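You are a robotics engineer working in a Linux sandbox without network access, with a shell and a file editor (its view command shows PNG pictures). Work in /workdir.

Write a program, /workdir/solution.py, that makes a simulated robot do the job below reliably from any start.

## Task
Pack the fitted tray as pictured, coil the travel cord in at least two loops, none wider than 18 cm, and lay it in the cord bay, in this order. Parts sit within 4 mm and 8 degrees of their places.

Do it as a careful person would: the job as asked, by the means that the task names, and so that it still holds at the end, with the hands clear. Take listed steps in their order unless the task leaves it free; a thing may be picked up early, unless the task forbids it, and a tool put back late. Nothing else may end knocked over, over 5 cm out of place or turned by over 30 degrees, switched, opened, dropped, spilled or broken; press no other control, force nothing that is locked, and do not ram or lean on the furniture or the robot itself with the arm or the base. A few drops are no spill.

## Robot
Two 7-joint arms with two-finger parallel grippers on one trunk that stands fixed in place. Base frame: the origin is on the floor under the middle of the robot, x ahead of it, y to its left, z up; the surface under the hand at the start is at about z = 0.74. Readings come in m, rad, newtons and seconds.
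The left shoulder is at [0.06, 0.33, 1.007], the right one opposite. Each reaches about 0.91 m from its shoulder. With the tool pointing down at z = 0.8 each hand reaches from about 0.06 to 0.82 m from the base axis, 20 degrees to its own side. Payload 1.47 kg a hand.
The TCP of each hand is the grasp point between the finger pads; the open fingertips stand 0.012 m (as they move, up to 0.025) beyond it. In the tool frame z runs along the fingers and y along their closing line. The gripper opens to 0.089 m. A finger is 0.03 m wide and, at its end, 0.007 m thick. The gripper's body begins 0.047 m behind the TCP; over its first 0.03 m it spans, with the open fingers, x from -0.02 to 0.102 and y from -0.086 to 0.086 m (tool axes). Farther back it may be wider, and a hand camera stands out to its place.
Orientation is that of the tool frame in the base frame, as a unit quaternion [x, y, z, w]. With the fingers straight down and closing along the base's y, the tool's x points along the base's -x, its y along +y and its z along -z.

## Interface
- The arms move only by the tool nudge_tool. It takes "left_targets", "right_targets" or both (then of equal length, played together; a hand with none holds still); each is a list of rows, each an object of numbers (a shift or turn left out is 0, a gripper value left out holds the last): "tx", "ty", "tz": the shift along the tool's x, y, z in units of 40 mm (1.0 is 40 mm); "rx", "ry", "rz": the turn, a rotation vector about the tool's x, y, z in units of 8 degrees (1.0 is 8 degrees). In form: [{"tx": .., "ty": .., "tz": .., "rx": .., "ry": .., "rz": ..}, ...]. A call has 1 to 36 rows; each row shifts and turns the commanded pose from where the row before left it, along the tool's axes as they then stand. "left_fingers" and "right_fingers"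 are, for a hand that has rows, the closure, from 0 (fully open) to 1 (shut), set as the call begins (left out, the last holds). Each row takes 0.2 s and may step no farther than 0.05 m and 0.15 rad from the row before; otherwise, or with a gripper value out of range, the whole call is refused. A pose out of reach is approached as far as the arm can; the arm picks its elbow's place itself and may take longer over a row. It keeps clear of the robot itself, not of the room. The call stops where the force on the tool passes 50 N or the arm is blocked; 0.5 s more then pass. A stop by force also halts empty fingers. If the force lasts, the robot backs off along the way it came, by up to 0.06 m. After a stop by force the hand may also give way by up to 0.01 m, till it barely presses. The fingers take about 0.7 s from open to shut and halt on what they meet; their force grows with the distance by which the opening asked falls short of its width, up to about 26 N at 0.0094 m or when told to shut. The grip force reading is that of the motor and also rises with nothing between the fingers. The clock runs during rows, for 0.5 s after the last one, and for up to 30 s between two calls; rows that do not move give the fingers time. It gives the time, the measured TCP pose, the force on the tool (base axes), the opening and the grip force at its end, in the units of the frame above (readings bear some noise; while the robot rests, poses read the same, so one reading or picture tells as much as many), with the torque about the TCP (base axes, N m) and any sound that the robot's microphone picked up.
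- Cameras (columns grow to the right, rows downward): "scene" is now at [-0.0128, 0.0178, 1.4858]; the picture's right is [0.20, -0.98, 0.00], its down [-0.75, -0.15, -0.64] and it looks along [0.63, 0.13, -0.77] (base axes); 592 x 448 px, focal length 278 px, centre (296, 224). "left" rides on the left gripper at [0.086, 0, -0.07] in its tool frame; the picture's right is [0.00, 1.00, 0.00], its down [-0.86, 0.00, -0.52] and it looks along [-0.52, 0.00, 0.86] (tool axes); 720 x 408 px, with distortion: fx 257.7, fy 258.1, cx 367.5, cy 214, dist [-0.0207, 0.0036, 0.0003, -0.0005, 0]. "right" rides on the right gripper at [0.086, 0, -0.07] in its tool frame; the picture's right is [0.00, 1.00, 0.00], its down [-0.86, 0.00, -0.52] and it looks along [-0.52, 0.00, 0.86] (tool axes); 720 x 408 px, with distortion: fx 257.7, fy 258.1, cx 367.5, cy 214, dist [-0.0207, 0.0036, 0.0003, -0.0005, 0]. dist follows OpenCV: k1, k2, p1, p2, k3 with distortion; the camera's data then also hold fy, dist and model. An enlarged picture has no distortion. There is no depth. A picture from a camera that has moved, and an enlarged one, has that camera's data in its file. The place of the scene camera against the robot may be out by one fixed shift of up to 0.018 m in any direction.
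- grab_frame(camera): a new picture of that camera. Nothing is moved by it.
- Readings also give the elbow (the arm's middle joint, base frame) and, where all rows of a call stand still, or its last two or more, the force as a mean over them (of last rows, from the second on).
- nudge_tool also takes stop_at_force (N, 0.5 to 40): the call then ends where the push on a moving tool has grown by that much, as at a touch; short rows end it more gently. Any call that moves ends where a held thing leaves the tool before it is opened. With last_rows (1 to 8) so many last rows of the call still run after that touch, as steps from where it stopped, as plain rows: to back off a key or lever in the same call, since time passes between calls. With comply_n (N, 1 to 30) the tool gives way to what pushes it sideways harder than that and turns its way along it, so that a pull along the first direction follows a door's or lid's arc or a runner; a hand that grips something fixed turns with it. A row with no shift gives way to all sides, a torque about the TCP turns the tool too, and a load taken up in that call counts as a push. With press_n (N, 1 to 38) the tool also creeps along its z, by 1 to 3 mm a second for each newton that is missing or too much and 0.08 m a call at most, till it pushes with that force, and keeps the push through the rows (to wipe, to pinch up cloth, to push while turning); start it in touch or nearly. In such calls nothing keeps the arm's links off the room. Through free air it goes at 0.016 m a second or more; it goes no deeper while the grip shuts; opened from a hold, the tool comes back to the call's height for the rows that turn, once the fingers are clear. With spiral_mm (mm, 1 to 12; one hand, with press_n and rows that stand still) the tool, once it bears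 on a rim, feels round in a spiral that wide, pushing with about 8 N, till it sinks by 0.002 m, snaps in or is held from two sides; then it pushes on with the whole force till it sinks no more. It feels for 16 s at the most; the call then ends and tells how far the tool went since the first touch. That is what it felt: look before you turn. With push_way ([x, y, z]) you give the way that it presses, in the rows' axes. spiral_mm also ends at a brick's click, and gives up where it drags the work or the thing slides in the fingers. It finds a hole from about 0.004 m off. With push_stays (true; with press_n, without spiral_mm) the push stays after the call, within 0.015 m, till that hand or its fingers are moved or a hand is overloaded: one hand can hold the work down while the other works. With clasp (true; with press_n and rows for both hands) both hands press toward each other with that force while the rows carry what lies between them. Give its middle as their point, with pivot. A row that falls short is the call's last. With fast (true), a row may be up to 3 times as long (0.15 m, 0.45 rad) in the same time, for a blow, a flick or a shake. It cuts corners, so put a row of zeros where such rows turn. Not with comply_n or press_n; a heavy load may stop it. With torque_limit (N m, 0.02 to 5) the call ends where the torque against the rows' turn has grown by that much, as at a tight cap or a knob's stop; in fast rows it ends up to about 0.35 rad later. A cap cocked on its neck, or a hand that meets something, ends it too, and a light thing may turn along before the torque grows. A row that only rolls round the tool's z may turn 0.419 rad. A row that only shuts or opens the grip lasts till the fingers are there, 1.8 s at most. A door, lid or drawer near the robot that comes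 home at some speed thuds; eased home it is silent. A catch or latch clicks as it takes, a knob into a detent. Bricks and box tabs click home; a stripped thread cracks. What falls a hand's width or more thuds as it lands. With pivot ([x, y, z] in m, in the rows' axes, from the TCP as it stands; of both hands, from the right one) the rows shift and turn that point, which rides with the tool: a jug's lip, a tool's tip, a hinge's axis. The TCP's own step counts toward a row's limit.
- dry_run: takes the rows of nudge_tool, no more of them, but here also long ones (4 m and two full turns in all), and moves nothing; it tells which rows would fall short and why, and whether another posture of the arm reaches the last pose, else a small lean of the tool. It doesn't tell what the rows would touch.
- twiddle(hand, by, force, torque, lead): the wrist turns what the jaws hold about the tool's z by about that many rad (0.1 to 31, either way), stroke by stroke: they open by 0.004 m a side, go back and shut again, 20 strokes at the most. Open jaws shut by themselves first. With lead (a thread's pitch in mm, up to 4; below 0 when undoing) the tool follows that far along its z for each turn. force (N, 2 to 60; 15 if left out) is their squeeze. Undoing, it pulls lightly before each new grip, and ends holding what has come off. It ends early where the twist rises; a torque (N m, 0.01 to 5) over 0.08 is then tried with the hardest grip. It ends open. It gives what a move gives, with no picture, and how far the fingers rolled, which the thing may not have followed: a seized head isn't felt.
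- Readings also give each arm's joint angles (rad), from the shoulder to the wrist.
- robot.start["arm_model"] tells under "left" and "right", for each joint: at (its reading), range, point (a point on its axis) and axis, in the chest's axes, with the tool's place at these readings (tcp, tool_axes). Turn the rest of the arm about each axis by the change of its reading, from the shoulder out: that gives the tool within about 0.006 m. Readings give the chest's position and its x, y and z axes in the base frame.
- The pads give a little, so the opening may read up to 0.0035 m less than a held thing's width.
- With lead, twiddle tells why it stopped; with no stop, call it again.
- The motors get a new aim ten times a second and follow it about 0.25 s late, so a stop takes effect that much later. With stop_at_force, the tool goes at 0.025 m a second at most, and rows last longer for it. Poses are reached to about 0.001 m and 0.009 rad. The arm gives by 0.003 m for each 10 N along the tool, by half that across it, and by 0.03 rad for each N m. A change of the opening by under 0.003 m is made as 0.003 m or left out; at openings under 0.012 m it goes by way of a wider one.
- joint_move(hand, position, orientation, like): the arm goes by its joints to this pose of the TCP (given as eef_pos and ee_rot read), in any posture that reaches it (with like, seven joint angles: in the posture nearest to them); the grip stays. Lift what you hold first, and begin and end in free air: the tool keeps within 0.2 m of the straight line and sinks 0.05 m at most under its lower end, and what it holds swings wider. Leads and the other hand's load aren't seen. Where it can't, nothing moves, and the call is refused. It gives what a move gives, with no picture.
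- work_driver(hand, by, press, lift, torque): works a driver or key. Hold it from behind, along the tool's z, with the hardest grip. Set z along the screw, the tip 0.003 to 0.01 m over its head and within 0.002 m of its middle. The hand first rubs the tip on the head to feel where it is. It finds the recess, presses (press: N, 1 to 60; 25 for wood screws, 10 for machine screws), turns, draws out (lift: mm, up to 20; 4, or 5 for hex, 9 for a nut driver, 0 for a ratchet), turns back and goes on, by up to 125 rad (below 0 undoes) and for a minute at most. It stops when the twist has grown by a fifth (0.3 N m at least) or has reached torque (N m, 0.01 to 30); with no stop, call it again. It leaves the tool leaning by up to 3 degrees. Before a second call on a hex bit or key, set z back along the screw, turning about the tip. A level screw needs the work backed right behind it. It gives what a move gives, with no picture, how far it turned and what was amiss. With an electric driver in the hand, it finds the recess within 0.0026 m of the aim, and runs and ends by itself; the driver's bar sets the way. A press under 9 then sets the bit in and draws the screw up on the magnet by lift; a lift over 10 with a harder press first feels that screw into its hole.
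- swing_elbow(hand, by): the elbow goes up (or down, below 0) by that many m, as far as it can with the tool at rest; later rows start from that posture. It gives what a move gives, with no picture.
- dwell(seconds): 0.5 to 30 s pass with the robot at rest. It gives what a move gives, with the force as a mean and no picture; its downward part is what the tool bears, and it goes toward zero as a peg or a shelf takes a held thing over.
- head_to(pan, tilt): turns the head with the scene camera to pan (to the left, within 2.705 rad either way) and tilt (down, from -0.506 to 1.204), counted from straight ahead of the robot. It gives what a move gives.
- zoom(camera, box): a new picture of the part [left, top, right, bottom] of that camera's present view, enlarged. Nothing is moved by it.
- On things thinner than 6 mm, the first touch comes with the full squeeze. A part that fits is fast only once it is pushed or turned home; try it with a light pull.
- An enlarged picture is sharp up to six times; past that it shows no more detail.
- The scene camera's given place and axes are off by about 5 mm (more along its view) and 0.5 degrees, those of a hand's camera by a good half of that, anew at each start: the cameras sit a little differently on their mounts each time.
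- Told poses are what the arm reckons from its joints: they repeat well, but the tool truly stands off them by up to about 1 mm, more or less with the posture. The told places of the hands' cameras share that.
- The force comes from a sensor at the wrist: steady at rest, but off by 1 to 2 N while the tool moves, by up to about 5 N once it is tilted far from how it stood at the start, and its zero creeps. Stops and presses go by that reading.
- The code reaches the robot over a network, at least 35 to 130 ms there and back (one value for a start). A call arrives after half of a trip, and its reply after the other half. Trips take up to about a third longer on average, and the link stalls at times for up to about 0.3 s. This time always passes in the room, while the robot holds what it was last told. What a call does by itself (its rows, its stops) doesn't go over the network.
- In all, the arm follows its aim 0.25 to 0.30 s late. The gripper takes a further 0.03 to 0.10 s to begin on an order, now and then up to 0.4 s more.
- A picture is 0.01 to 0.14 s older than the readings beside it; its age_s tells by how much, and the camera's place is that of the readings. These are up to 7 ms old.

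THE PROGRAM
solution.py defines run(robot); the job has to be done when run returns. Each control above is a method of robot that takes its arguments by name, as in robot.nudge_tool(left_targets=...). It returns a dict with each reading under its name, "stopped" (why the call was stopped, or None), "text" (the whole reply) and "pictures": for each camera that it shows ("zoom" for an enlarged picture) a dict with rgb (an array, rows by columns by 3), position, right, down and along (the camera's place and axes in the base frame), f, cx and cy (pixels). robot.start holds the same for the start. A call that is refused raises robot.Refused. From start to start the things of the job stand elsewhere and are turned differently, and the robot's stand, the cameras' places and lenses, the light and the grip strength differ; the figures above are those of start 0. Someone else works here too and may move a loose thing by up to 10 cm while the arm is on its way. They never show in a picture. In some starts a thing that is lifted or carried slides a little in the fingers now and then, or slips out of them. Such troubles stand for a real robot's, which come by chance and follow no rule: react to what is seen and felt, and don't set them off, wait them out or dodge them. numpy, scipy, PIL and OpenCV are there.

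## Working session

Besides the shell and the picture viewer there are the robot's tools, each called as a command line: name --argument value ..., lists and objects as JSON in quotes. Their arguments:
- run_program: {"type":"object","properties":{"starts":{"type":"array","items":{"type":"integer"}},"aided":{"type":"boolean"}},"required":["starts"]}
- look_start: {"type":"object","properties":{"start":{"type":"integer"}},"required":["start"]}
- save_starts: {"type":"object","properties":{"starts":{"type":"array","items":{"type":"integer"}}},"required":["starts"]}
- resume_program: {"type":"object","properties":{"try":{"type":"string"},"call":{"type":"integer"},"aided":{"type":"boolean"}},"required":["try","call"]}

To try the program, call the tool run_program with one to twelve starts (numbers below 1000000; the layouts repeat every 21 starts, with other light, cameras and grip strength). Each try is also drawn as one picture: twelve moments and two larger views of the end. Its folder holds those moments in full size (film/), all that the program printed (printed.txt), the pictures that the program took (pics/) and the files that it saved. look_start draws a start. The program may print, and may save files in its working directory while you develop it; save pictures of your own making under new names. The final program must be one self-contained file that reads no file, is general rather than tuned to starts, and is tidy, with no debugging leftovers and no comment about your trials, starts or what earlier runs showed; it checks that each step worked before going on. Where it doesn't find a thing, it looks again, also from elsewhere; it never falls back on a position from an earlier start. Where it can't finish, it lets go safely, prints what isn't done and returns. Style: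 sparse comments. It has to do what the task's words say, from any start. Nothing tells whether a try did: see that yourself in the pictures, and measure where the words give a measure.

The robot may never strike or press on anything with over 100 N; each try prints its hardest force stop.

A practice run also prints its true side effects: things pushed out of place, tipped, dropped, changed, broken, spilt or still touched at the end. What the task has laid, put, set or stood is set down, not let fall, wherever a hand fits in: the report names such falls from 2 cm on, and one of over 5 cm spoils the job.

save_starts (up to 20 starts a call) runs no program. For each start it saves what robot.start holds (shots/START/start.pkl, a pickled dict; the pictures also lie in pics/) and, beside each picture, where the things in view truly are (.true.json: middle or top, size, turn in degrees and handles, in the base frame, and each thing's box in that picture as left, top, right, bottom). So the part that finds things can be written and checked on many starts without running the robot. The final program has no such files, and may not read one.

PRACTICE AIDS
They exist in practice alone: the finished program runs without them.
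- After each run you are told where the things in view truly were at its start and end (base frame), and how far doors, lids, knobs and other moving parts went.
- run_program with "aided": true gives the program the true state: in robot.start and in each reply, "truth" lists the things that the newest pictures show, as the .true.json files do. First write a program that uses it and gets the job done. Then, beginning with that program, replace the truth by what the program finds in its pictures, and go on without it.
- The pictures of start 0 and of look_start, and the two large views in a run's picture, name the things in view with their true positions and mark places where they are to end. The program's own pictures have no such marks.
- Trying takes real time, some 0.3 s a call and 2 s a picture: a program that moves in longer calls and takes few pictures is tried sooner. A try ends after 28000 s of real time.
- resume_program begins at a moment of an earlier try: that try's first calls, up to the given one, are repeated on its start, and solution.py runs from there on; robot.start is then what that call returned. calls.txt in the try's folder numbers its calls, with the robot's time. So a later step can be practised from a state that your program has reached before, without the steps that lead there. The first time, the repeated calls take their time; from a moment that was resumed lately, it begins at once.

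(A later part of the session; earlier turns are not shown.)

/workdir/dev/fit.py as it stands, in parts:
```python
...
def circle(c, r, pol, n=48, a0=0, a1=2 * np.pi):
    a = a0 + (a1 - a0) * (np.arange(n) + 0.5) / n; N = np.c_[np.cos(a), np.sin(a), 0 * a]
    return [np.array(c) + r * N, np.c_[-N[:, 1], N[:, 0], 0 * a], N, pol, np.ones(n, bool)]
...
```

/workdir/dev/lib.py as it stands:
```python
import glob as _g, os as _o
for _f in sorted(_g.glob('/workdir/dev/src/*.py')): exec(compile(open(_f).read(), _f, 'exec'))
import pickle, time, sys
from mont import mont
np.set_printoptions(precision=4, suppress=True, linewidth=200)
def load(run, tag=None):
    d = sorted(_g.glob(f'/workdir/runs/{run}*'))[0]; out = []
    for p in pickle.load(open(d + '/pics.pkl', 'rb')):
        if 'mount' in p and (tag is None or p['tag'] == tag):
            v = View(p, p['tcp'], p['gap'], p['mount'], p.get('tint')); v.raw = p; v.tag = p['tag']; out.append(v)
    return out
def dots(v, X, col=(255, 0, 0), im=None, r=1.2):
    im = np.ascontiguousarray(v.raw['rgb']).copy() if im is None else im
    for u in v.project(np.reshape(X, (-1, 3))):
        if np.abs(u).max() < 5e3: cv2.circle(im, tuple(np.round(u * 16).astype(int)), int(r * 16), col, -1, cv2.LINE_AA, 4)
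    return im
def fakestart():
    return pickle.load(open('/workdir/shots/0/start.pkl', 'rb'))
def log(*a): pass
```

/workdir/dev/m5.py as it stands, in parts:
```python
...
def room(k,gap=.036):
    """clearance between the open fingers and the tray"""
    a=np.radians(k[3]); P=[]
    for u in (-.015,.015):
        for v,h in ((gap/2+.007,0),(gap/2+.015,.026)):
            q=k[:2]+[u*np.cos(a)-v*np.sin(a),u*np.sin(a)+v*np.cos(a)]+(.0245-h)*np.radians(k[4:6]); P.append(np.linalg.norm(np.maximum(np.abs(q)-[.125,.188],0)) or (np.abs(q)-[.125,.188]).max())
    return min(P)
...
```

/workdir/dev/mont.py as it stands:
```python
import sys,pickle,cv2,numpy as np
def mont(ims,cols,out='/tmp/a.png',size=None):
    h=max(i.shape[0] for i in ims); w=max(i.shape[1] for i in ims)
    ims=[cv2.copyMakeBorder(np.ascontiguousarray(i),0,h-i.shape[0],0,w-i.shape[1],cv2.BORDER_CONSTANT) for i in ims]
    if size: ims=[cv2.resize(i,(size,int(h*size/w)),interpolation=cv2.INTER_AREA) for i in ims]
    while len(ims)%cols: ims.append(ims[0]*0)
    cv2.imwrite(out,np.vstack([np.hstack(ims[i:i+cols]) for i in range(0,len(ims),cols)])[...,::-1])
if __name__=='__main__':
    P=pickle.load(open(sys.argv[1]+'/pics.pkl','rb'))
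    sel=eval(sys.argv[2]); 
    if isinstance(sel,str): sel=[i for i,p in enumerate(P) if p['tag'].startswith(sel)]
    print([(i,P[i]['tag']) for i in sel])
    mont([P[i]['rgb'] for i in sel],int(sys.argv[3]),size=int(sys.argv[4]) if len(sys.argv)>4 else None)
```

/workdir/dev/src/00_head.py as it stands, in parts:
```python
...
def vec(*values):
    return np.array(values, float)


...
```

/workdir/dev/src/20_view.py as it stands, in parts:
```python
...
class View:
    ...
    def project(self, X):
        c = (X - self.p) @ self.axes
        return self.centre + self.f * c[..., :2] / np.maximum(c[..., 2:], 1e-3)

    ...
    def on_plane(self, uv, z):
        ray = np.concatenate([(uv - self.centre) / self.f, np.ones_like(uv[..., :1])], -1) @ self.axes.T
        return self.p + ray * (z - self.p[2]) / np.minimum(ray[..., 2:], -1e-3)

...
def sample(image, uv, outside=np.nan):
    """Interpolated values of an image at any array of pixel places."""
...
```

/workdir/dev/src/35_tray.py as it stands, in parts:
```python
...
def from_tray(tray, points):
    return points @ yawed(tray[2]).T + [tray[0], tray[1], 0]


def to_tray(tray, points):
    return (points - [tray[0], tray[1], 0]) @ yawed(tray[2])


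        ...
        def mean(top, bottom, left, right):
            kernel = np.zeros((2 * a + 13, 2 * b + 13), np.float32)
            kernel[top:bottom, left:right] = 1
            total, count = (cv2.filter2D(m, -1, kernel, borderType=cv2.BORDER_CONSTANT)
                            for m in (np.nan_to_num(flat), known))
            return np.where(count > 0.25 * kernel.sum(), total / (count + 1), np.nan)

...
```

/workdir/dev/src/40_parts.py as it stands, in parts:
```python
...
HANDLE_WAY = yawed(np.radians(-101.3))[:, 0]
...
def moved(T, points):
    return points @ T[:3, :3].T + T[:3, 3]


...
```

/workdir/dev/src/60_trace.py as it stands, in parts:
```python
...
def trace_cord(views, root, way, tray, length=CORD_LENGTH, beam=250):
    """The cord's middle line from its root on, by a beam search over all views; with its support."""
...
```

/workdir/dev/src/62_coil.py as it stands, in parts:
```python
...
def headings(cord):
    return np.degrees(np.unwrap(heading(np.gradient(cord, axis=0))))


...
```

View /tmp/a.png

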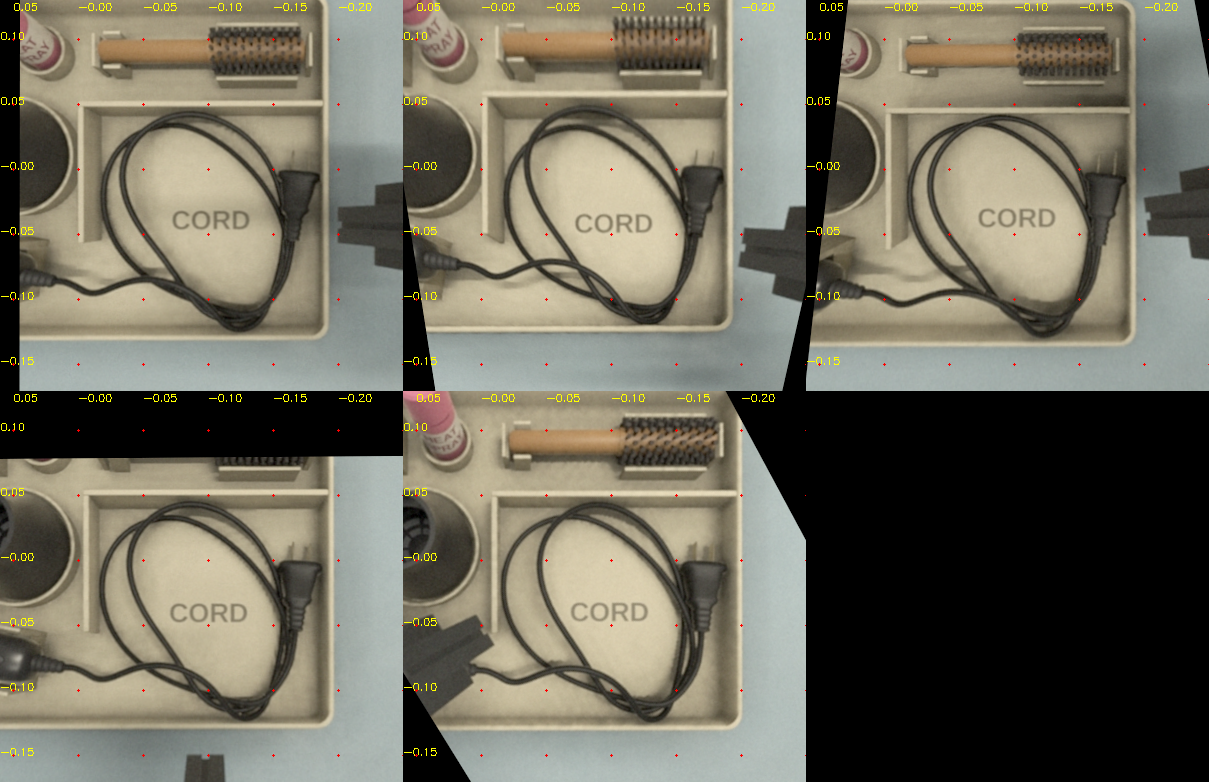

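```bash
cd /workdir; cat > dev/t_coil.py <<'EOF'
from lib import *
import glob
def ctx(run):
    st=sorted(glob.glob(f'/workdir/runs/{run}*'))[0].split('start')[-1]; return pickle.load(open(f'/workdir/runs/027_start{st}/room.pkl','rb'))[:2]
def tr(vs,tray,parts,**k):
    d=parts['dryer']; return trace_cord(vs,moved(d,vec(.054,0,0)+.136*HANDLE_WAY),d[:3,:3]@HANDLE_WAY,tray*[1,1,0],**k)
def tile(v,c,tray,box=(-.3,.1,-.3,.06),S=900):
    x0,x1,y0,y1=box; X,Y=np.meshgrid(np.arange(x1,x0,-1/S),np.arange(y1,y0,-1/S),indexing='ij')
    im=sample(np.asarray(v.raw['rgb'],np.float32),v.project(from_tray(tray,np.stack([X,Y,0*X+.752],-1))),0); im=(255*(im/255)**.7).astype(np.uint8)
    P=to_tray(tray,v.on_plane(v.project(c),.752))
    for i,p in enumerate(P): cv2.circle(im,(int((y1-p[1])*S),int((x1-p[0])*S)),2,cv2.applyColorMap(np.uint8([[i*255//len(P)]]),cv2.COLORMAP_JET)[0,0].tolist(),-1)
    return im
if __name__=='__main__':
    ims=[]
    for run,idx in eval(sys.argv[1]):
        tray,parts=ctx(run); V=load(run,'z'); vs=[V[i] for i in idx]; t=time.time(); c,s=tr(vs,tray,parts); H=headings(c)
        print(run,idx,round(time.time()-t,1),'s',s.mean().round(2),s.min().round(2),'turns',((H[-1]-H[0])/360).round(2),'z',c[20:,2].mean().round(3),c[20:,2].max().round(3),to_tray(tray,c[-1]).round(3)); ims.append(tile(vs[0],c,tray))
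    while len(ims)%5 and len(ims)>5: ims.append(ims[0]*0)
    cv2.imwrite('/tmp/a.png',np.vstack([np.hstack(ims[i:i+5]) for i in range(0,len(ims),5)])[...,::-1])
EOF
python3 dev/t_coil.py "[('047',(0,1,2,3)),('047',(0,1,3)),('047',(1,2,3,4)),('037',(0,1,2,5)),('037',(1,3,5)),('043',(0,1,2,3)),('041',(0,1,2,3)),('042',(0,1,2,3)),('038',(0,1,2,3))]"
```

```text
047 (0, 1, 2, 3) 1.1 s 0.48 0.0 turns 0.14 z 0.752 0.773 [ 0.455 -0.852  0.743]
047 (0, 1, 3) 0.9 s 0.66 0.0 turns 1.13 z 0.761 0.784 [ 0.144 -0.545  0.741]
047 (1, 2, 3, 4) 1.1 s 0.47 0.01 turns 0.11 z 0.754 0.779 [ 0.341 -0.932  0.744]
037 (0, 1, 2, 5) 1.1 s 0.5 0.1 turns 0.07 z 0.746 0.746 [ 0.165 -1.021  0.746]
037 (1, 3, 5) 0.9 s 0.48 0.09 turns 0.11 z 0.744 0.749 [ 0.344 -0.946  0.743]
043 (0, 1, 2, 3) 1.0 s 0.63 0.08 turns 1.06 z 0.764 0.799 [-0.437 -0.355  0.741]
041 (0, 1, 2, 3) 0.9 s 0.8 0.39 turns 2.18 z 0.754 0.782 [-0.083 -0.167  0.766]
042 (0, 1, 2, 3) 1.1 s 0.55 0.0 turns 0.76 z 0.749 0.779 [-0.608 -0.104  0.745]
038 (0, 1, 2, 3) 1.0 s 0.76 0.14 turns -0.52 z 0.765 0.791 [-0.172 -0.116  0.741]
```

View /tmp/a.png

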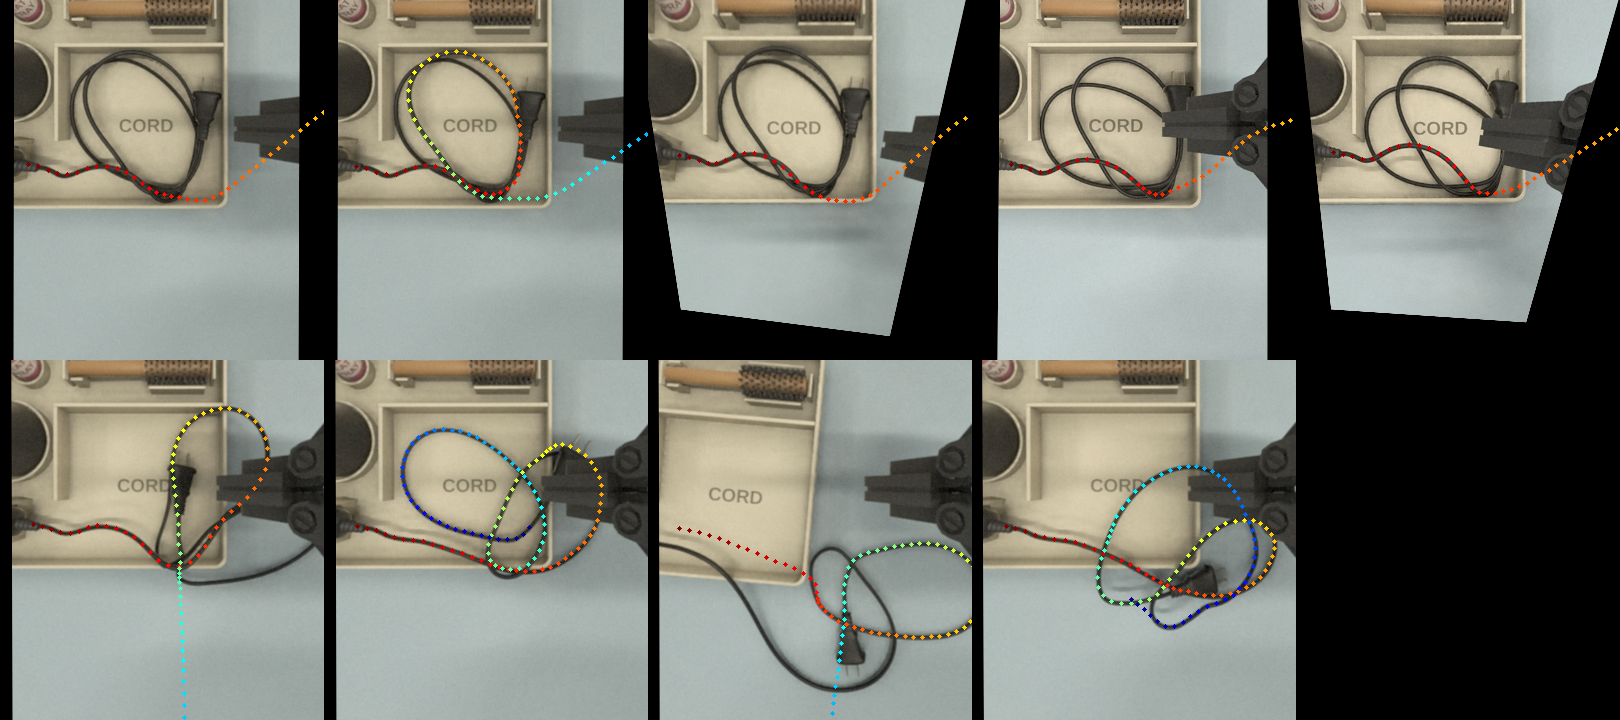

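```bash
cd /workdir && wc -l dev/src/*.py && cat dev/src/62_coil.py
```

```text
   62 dev/src/00_head.py
  150 dev/src/10_arm.py
   81 dev/src/20_view.py
   43 dev/src/30_fit.py
  112 dev/src/35_tray.py
  103 dev/src/40_parts.py
  136 dev/src/45_find.py
  115 dev/src/50_room.py
   86 dev/src/55_move.py
  135 dev/src/57_look.py
  251 dev/src/58_pack.py
   60 dev/src/60_trace.py
  232 dev/src/62_coil.py
 1566 total
# ---------------------------------------------------------------- coiling the cord

# The cord is springy, so no twist may stay in it. Its plug is first led round to lie across it; this ring is
# then pinched shut and turned once more round on its way into the bay, which makes the second loop.
# Keys of a stroke: x, y in the tray's frame, z, the heading of the cord in the grip, and the hand's lean along x and y.
STRETCH = vec((-0.225, -0.66, 1.0, -80), (-0.175, -0.61, 0.90, -60), (-0.005, -0.45, 0.80, 10), (0.055, -0.40, 0.79, 40))
AROUND = vec((0.095, -0.36, 0.80, 60), (0.055, -0.23, 0.82, 130), (-0.065, -0.17, 0.83, 200), (-0.145, -0.2, 0.81, 245),
             (-0.23, -0.2, 0.795, 250), (-0.33, -0.228, 0.785, 244))
RAISED = vec(-0.205, -0.30, 0.88, -85)
ROUND_AGAIN = vec((-0.2, -0.35, 0.91, 75), (-0.125, -0.35, 0.83, 80), (-0.138, -0.276, 0.825, 112), (-0.176, -0.21, 0.825, 142),
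                  (-0.22, -0.16, 0.82, 168), (-0.25, -0.125, 0.81, 185), (-0.25, -0.125, 0.79, 185))
INTO_BAY = vec((-0.146, -0.171, 0.83, 240), (-0.10, -0.178, 0.82, 290), (-0.085, -0.163, 0.80, 330), (-0.08, -0.158, 0.777, 348))
LEAD, PINCH_AT, TAIL = 0.21, 0.62, 0.05  # from the dryer to the first and to the second loop, and from that to the plug
WATCH = ((-0.27, 0.08, 0.28), (-0.2, -0.04), -75)
PLUG_GRIP = TABLE + 0.026
OVER_CORD = [((-0.205, -0.36, 0.38), (-0.205, -0.36), 90), ((-0.005, -0.16, 0.38), (-0.105, -0.13), 90),
             ((-0.275, -0.16, 0.38), (-0.205, -0.11), 90), ((-0.175, -0.01, 0.38), (-0.175, 0.02), 90)]
Crossing = collections.namedtuple("Crossing", "first tail point heading angle")


def headings(cord):
    return np.degrees(np.unwrap(heading(np.gradient(cord, axis=0))))


def crossing(cord):
    """Where the cord's end lies across it, or None."""
    fine = resample(cord, 0.002)
    s, angle = np.linspace(0, CORD_LENGTH, len(fine)), headings(fine)
    apart = np.linalg.norm(fine[:, None, :2] - fine[:, :2], axis=2)
    apart[(s[:, None] > s - 0.25) | (s < 0.8) | (s[:, None] < 0.35)] = 1
    i, j = np.unravel_index(apart.argmin(), apart.shape)
    between = angle[i] - angle[j] + 360
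    if apart[i, j] < 0.004 and 10 < between < 130:
        return Crossing(s[i], CORD_LENGTH - s[j], (fine[i] + fine[j]) / 2, angle[i] - between / 2, between)
    return None


def leaned(hand, p, R):
    """The same attitude, tipped outward as far as the arm needs to reach the point."""
    way, angle = outward(hand, p), np.radians(np.arange(0, 45, 0.5))
    far, high = (p - hand.chain.shoulder) @ way, p[2] - hand.chain.shoulder[2]
    wrist = np.hypot(far - 0.247 * np.sin(angle) - 0.076 * np.cos(angle), high + 0.247 * np.cos(angle) - 0.076 * np.sin(angle))
    more = angle[(wrist < 0.638).argmax()] - np.arcsin(R[:, 2] @ way)
    return turn(max(more, 0) * np.clip((far - 0.55) / 0.07, 0, 1) * np.cross(way, UP)) @ R


class Coiler(Packer):
    """Coils the cord with the right hand; back tells whether the tool's x points back along the cord."""

    def pose(self, key, back):
        p, course, bank = from_tray(self.room.tray, key[:3]), self.room.tray[2] + np.radians(key[3]), np.radians(key[4:].sum())
        R = leaned(self.right, p, turn(bank * yawed(course)[:, 0]) @ aim(course - np.pi * back))
        return p - 0.022 * (R[:, 2] + UP), R

    def key(self, point, course):
        return np.r_[to_tray(self.room.tray, point), course - np.degrees(self.room.tray[2])]

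    def stroke(self, keys, back):
        keys, poses = [np.r_[key, 0][:5] for key in keys], []
        for a, b in zip(keys, keys[1:]):
            n = int(max(np.linalg.norm(b[:3] - a[:3]) / 0.022, np.linalg.norm(b[3:] - a[3:]) / 7)) + 1
            poses += [self.pose(key, back) for key in np.linspace(a, b, n + 1)[1:]]
        stop = self.right.follow(poses)
        log("stroke", stop, keys[-1][:4], (self.right.p - poses[-1][0]) * 1000, np.degrees(np.linalg.norm(rotvec(self.right.R.T @ poses[-1][1]))).round(1), self.right.read("joint angles").round(2), self.right.gap)  #D
        return stop

    def line(self, views, length=CORD_LENGTH):
        dryer = self.room.parts["dryer"]
        root = moved(dryer, vec(0.054, 0, 0) + 0.136 * HANDLE_WAY)
        return trace_cord(views, root, dryer[:3, :3] @ HANDLE_WAY, self.room.tray * [1, 1, 0], length)

    def trace(self, stops=OVER_CORD):
        """The cord's line and the plug's pose."""
        self.right.fingers(0)
        views = self.tour(self.right, self.room.tray, stops)
        cord, support = self.line(views)
        plug, score = self.find_plug(views, cord[-1])
        log("trace", support.mean().round(2), support.min().round(2), "end", to_tray(self.room.tray, cord[-1]), headings(cord)[-1].round(), "plug", to_tray(self.room.tray, plug[:3, 3]), np.degrees(heading(plug[:3, 0])).round(), round(score, 2), *[np.array([x]).ravel() for x in crossing(cord) or ()]); np.save(f"trace_{TAG[0]}.npy", cord)  #D
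        return cord, plug

    def find_plug(self, views, near):
        spots = near * [1, 1, 0] + box_points(*[np.arange(-0.06, 0.06, 0.004)] * 2, [TABLE])
        spots[self.room.on_tray(spots), 2] = FLOOR
        return find("plug", views, spots)

    def take_plug(self, plug, course, back):
        """Grip the plug, which points about along course; gives the key of the grip."""
        hand = self.right
        for height in (HOVER, 0):
            course += np.degrees(wrap(heading(plug[:3, 0]) - np.radians(course)))
            key = self.key(vec(*(plug[:3, 3] - 0.006 * plug[:3, 0])[:2], plug[2, 3] + 0.017), course)
            p, R = self.pose(key, back)
            if height:
                self.go(hand, p + height * UP, R)
                hand.fingers(0.05)
                fit, score = best_fit("plug", [plug], [hand.look(plug[:3, 3], 0.16)], vec(0.004, 0.004, 0, 0, 0, 0.1), (5, 3, 2, 1.5))
                log("plug", (fit - plug)[:3, 3] * 1000, round(score, 2))  #D
                if score < 0.25:
                    raise Trouble("the plug has been moved")
                plug = fit
        hand.move(p + 0.025 * UP, R)
        if hand.move(p, R, stop_at_force=6) or not 0.02 < hand.fingers(0) < 0.033:
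            self.release(hand, 0.05)
            raise Trouble("the grip on the plug is wrong")
        return key

    def lead(self, plug, course, keys, back):
        """Take the plug through the keys and set it down under the last; gives about where it lies."""
        hand = self.right
        first = self.take_plug(plug, course, back)
        last = vec(*keys[-1][:2], PLUG_GRIP + 0.0005, keys[-1][3])
        self.stroke([first, first + vec(0, 0, 0.025, 0), *keys, last + vec(0, 0, 0.012, 0)], back)
        hand.move(*self.pose(last, back), step=0.002, stop_at_force=3)
        if hand.gap < 0.015:
            hand.move(hand.p + HOVER * UP)
            raise Trouble("the plug slipped out of the fingers")
        for gap in (0.029, 0.033, 0.04, 0.05, 0.065):
            hand.fingers(gap)
        hand.move(hand.p + 0.025 * UP, step=0.004)
        hand.move(hand.p + 0.05 * UP)

    def make_loop(self):
        TAG[0] = "a"  #D
        cord, plug = self.trace()
        self.lead(plug, headings(cord)[-1], STRETCH, False)
        TAG[0] = "b"  #D
        self.right.fingers(0)
        spot = from_tray(self.room.tray, STRETCH[-1, :3])
        plug, score = self.find_plug(self.tour(self.right, spot, ROUND, 0.25), spot)
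        log("plug", to_tray(self.room.tray, plug[:3, 3]), np.degrees(heading(plug[:3, 0])).round(), round(score, 2))  #D
        self.lead(plug, STRETCH[-1, 3], AROUND, True)

    def adjust_loop(self):
        """Shift the plug till the crossing is where it should be."""
        for i in range(4):
            TAG[0] = f"c{i}"  #D
            cord, plug = self.trace()
            cross = crossing(cord)
            if cross and abs(cross.first - PINCH_AT) < 0.014 and abs(cross.tail - TAIL) < 0.013:
                return cross
            course = headings(cord)[-1]
            course += np.degrees(wrap(heading(plug[:3, 0]) - np.radians(course)))
            shift = (cord[round(PINCH_AT / CORD_STEP)] - cord[round((CORD_LENGTH - TAIL) / CORD_STEP)]) * [1, 1, 0]
            log("shift", shift)  #D
            self.lead(plug, course, [self.key(plug[:3, 3] - 0.006 * plug[:3, 0] + shift + 0.035 * UP, course)], True)
        raise Trouble("the cord does not stay in a loop")

    def gather(self, p, R, gaps):
        """Find the table with the open fingers and shut them along it."""
        hand = self.right
        hand.move(vec(*p[:2], TABLE + tip_depth(gaps[0]) - 0.004), R, step=0.001, stop_at_force=3)
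        ground = hand.p[2] - tip_depth(hand.gap)
        log("touch", round(ground, 4))  #D
        for gap in gaps[1:]:
            hand.move(vec(*p[:2], ground + tip_depth(max(gap, 0.005)) + 0.0002), R, right_fingers=1 - gap / FULL_GAP)
        for _ in range(4):
            hand.fingers(0)
            log("pinch", hand.gap, hand.read("gripper_force"))  #D
            if hand.read("gripper_force") > 20:
                break
            hand.fingers(hand.gap + 0.0032)

    def pinch(self, cross):
        """Grip both strands at the crossing, with the wrist flipped so that it can turn on afterwards."""
        hand, gaps = self.right, (0.072, 0.062, 0.053, 0.044, 0.034, 0.024, 0.014, 0)
        key = self.key(vec(*cross.point[:2], TABLE + tip_depth(0.005)), cross.heading)
        p, R = self.pose(key, True)
        q, _ = hand.chain.inverse(p + 0.16 * UP, R @ yawed(np.pi))
        q[0, 4:6] = 2.9, -q[0, 5]
        hand.jump(p + 0.16 * UP, R, hand.chain.inverse(p + 0.16 * UP, R, q, 100, 0.35)[0][0])
        hand.fingers(gaps[0])
        hand.move(p + 0.003 * UP, R)
        self.gather(p, R, gaps)
        return key

    def swap_wrist(self, p, R, q):
        """Go over to another posture of the wrist in small steps, the TCP on a straight line."""
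        hand = self.right
        start, angles = hand.p, hand.read("joint angles")
        for u in np.linspace(0, 1, 11)[1:]:
            step = angles + u * (q - angles)
            for _ in range(10):
                tcp, tool, points, axes = hand.chain.forward(step)
                step[[0, 1, 3]] += np.linalg.solve(np.cross(axes[0], tcp[0] - points[0])[[0, 1, 3]].T, start + u * (p - start) - tcp[0])
            hand.jump(tcp[0], tool[0], step)

    def watch(self, length):
        """The first stretch of the cord, seen from both hands."""
        middle = from_tray(self.room.tray, vec(-0.16, -0.15, 0.76))
        return self.line([self.left.look(middle, 0.3), self.right.look()], length)[0]

    def second_loop(self, key):
        """Lead the pinched ring round onto the cord's first stretch and take that into the grip too."""
        hand = self.right
        self.stroke([key, key + vec(0, 0, 0.04, 0), RAISED], True)
        p, R = self.pose(ROUND_AGAIN[0], True)
        self.swap_wrist(p, R, hand.chain.inverse(p, R)[0][0])
        eye, target, facing = WATCH
        centre = vec(*self.room.tray[:2], TABLE)
        self.travel(self.left, *viewpoint(centre + eye, centre + [*target, 0.02], np.radians(facing)))
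        TAG[0] = "w"  #D
        self.stroke(ROUND_AGAIN, True)
        key = ROUND_AGAIN[-1]
        inward = yawed(np.radians(key[3]))[:, 1]
        for z in (0.785, 0.777):
            cord = self.watch(LEAD + 0.04)
            last, key = key, self.key(vec(*cord[round(LEAD / CORD_STEP), :2], z) - 0.018 * inward, key[3])
            log("lower", key * [1000, 1000, 1000, 1], ((cord[18::3] - hand.p) @ hand.R * 1000).round().astype(int).tolist())  #D
            self.stroke([last, key], True)
        for u in (0.2, 0.4, 0.7, 1):
            p, R = self.pose(key + u * vec(*0.016 * inward, 12), True)
            hand.move(p, R, right_fingers=1 - 0.054 * u / FULL_GAP)
        key += vec(*0.016 * inward, 12)
        self.watch(0.02)  #D
        self.gather(p, R, (0.054, 0.044, 0.034, 0.024, 0.014, 0))
        key[2] = hand.p[2]
        return key

    def stow(self, key):
        hand = self.right
        raised = vec(*(key[:2] + [0.008, 0]), 0.83, key[3] + 5)
        self.stroke([key, raised], True)
        cord = self.watch(LEAD - 0.03)
        log("lead", (cord[-1] - hand.p) @ hand.R * 1000)  #D
        self.stroke([raised, *INTO_BAY[:3]], True)
        self.watch(0.02)  #D
        self.stroke(INTO_BAY[2:], True)
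        self.watch(0.02)  #D
        for gap in (0.012, 0.018, 0.026):
            hand.fingers(gap)
        hand.move(hand.p + 0.03 * UP, step=0.004)
        hand.move(hand.p + 0.09 * UP)
```

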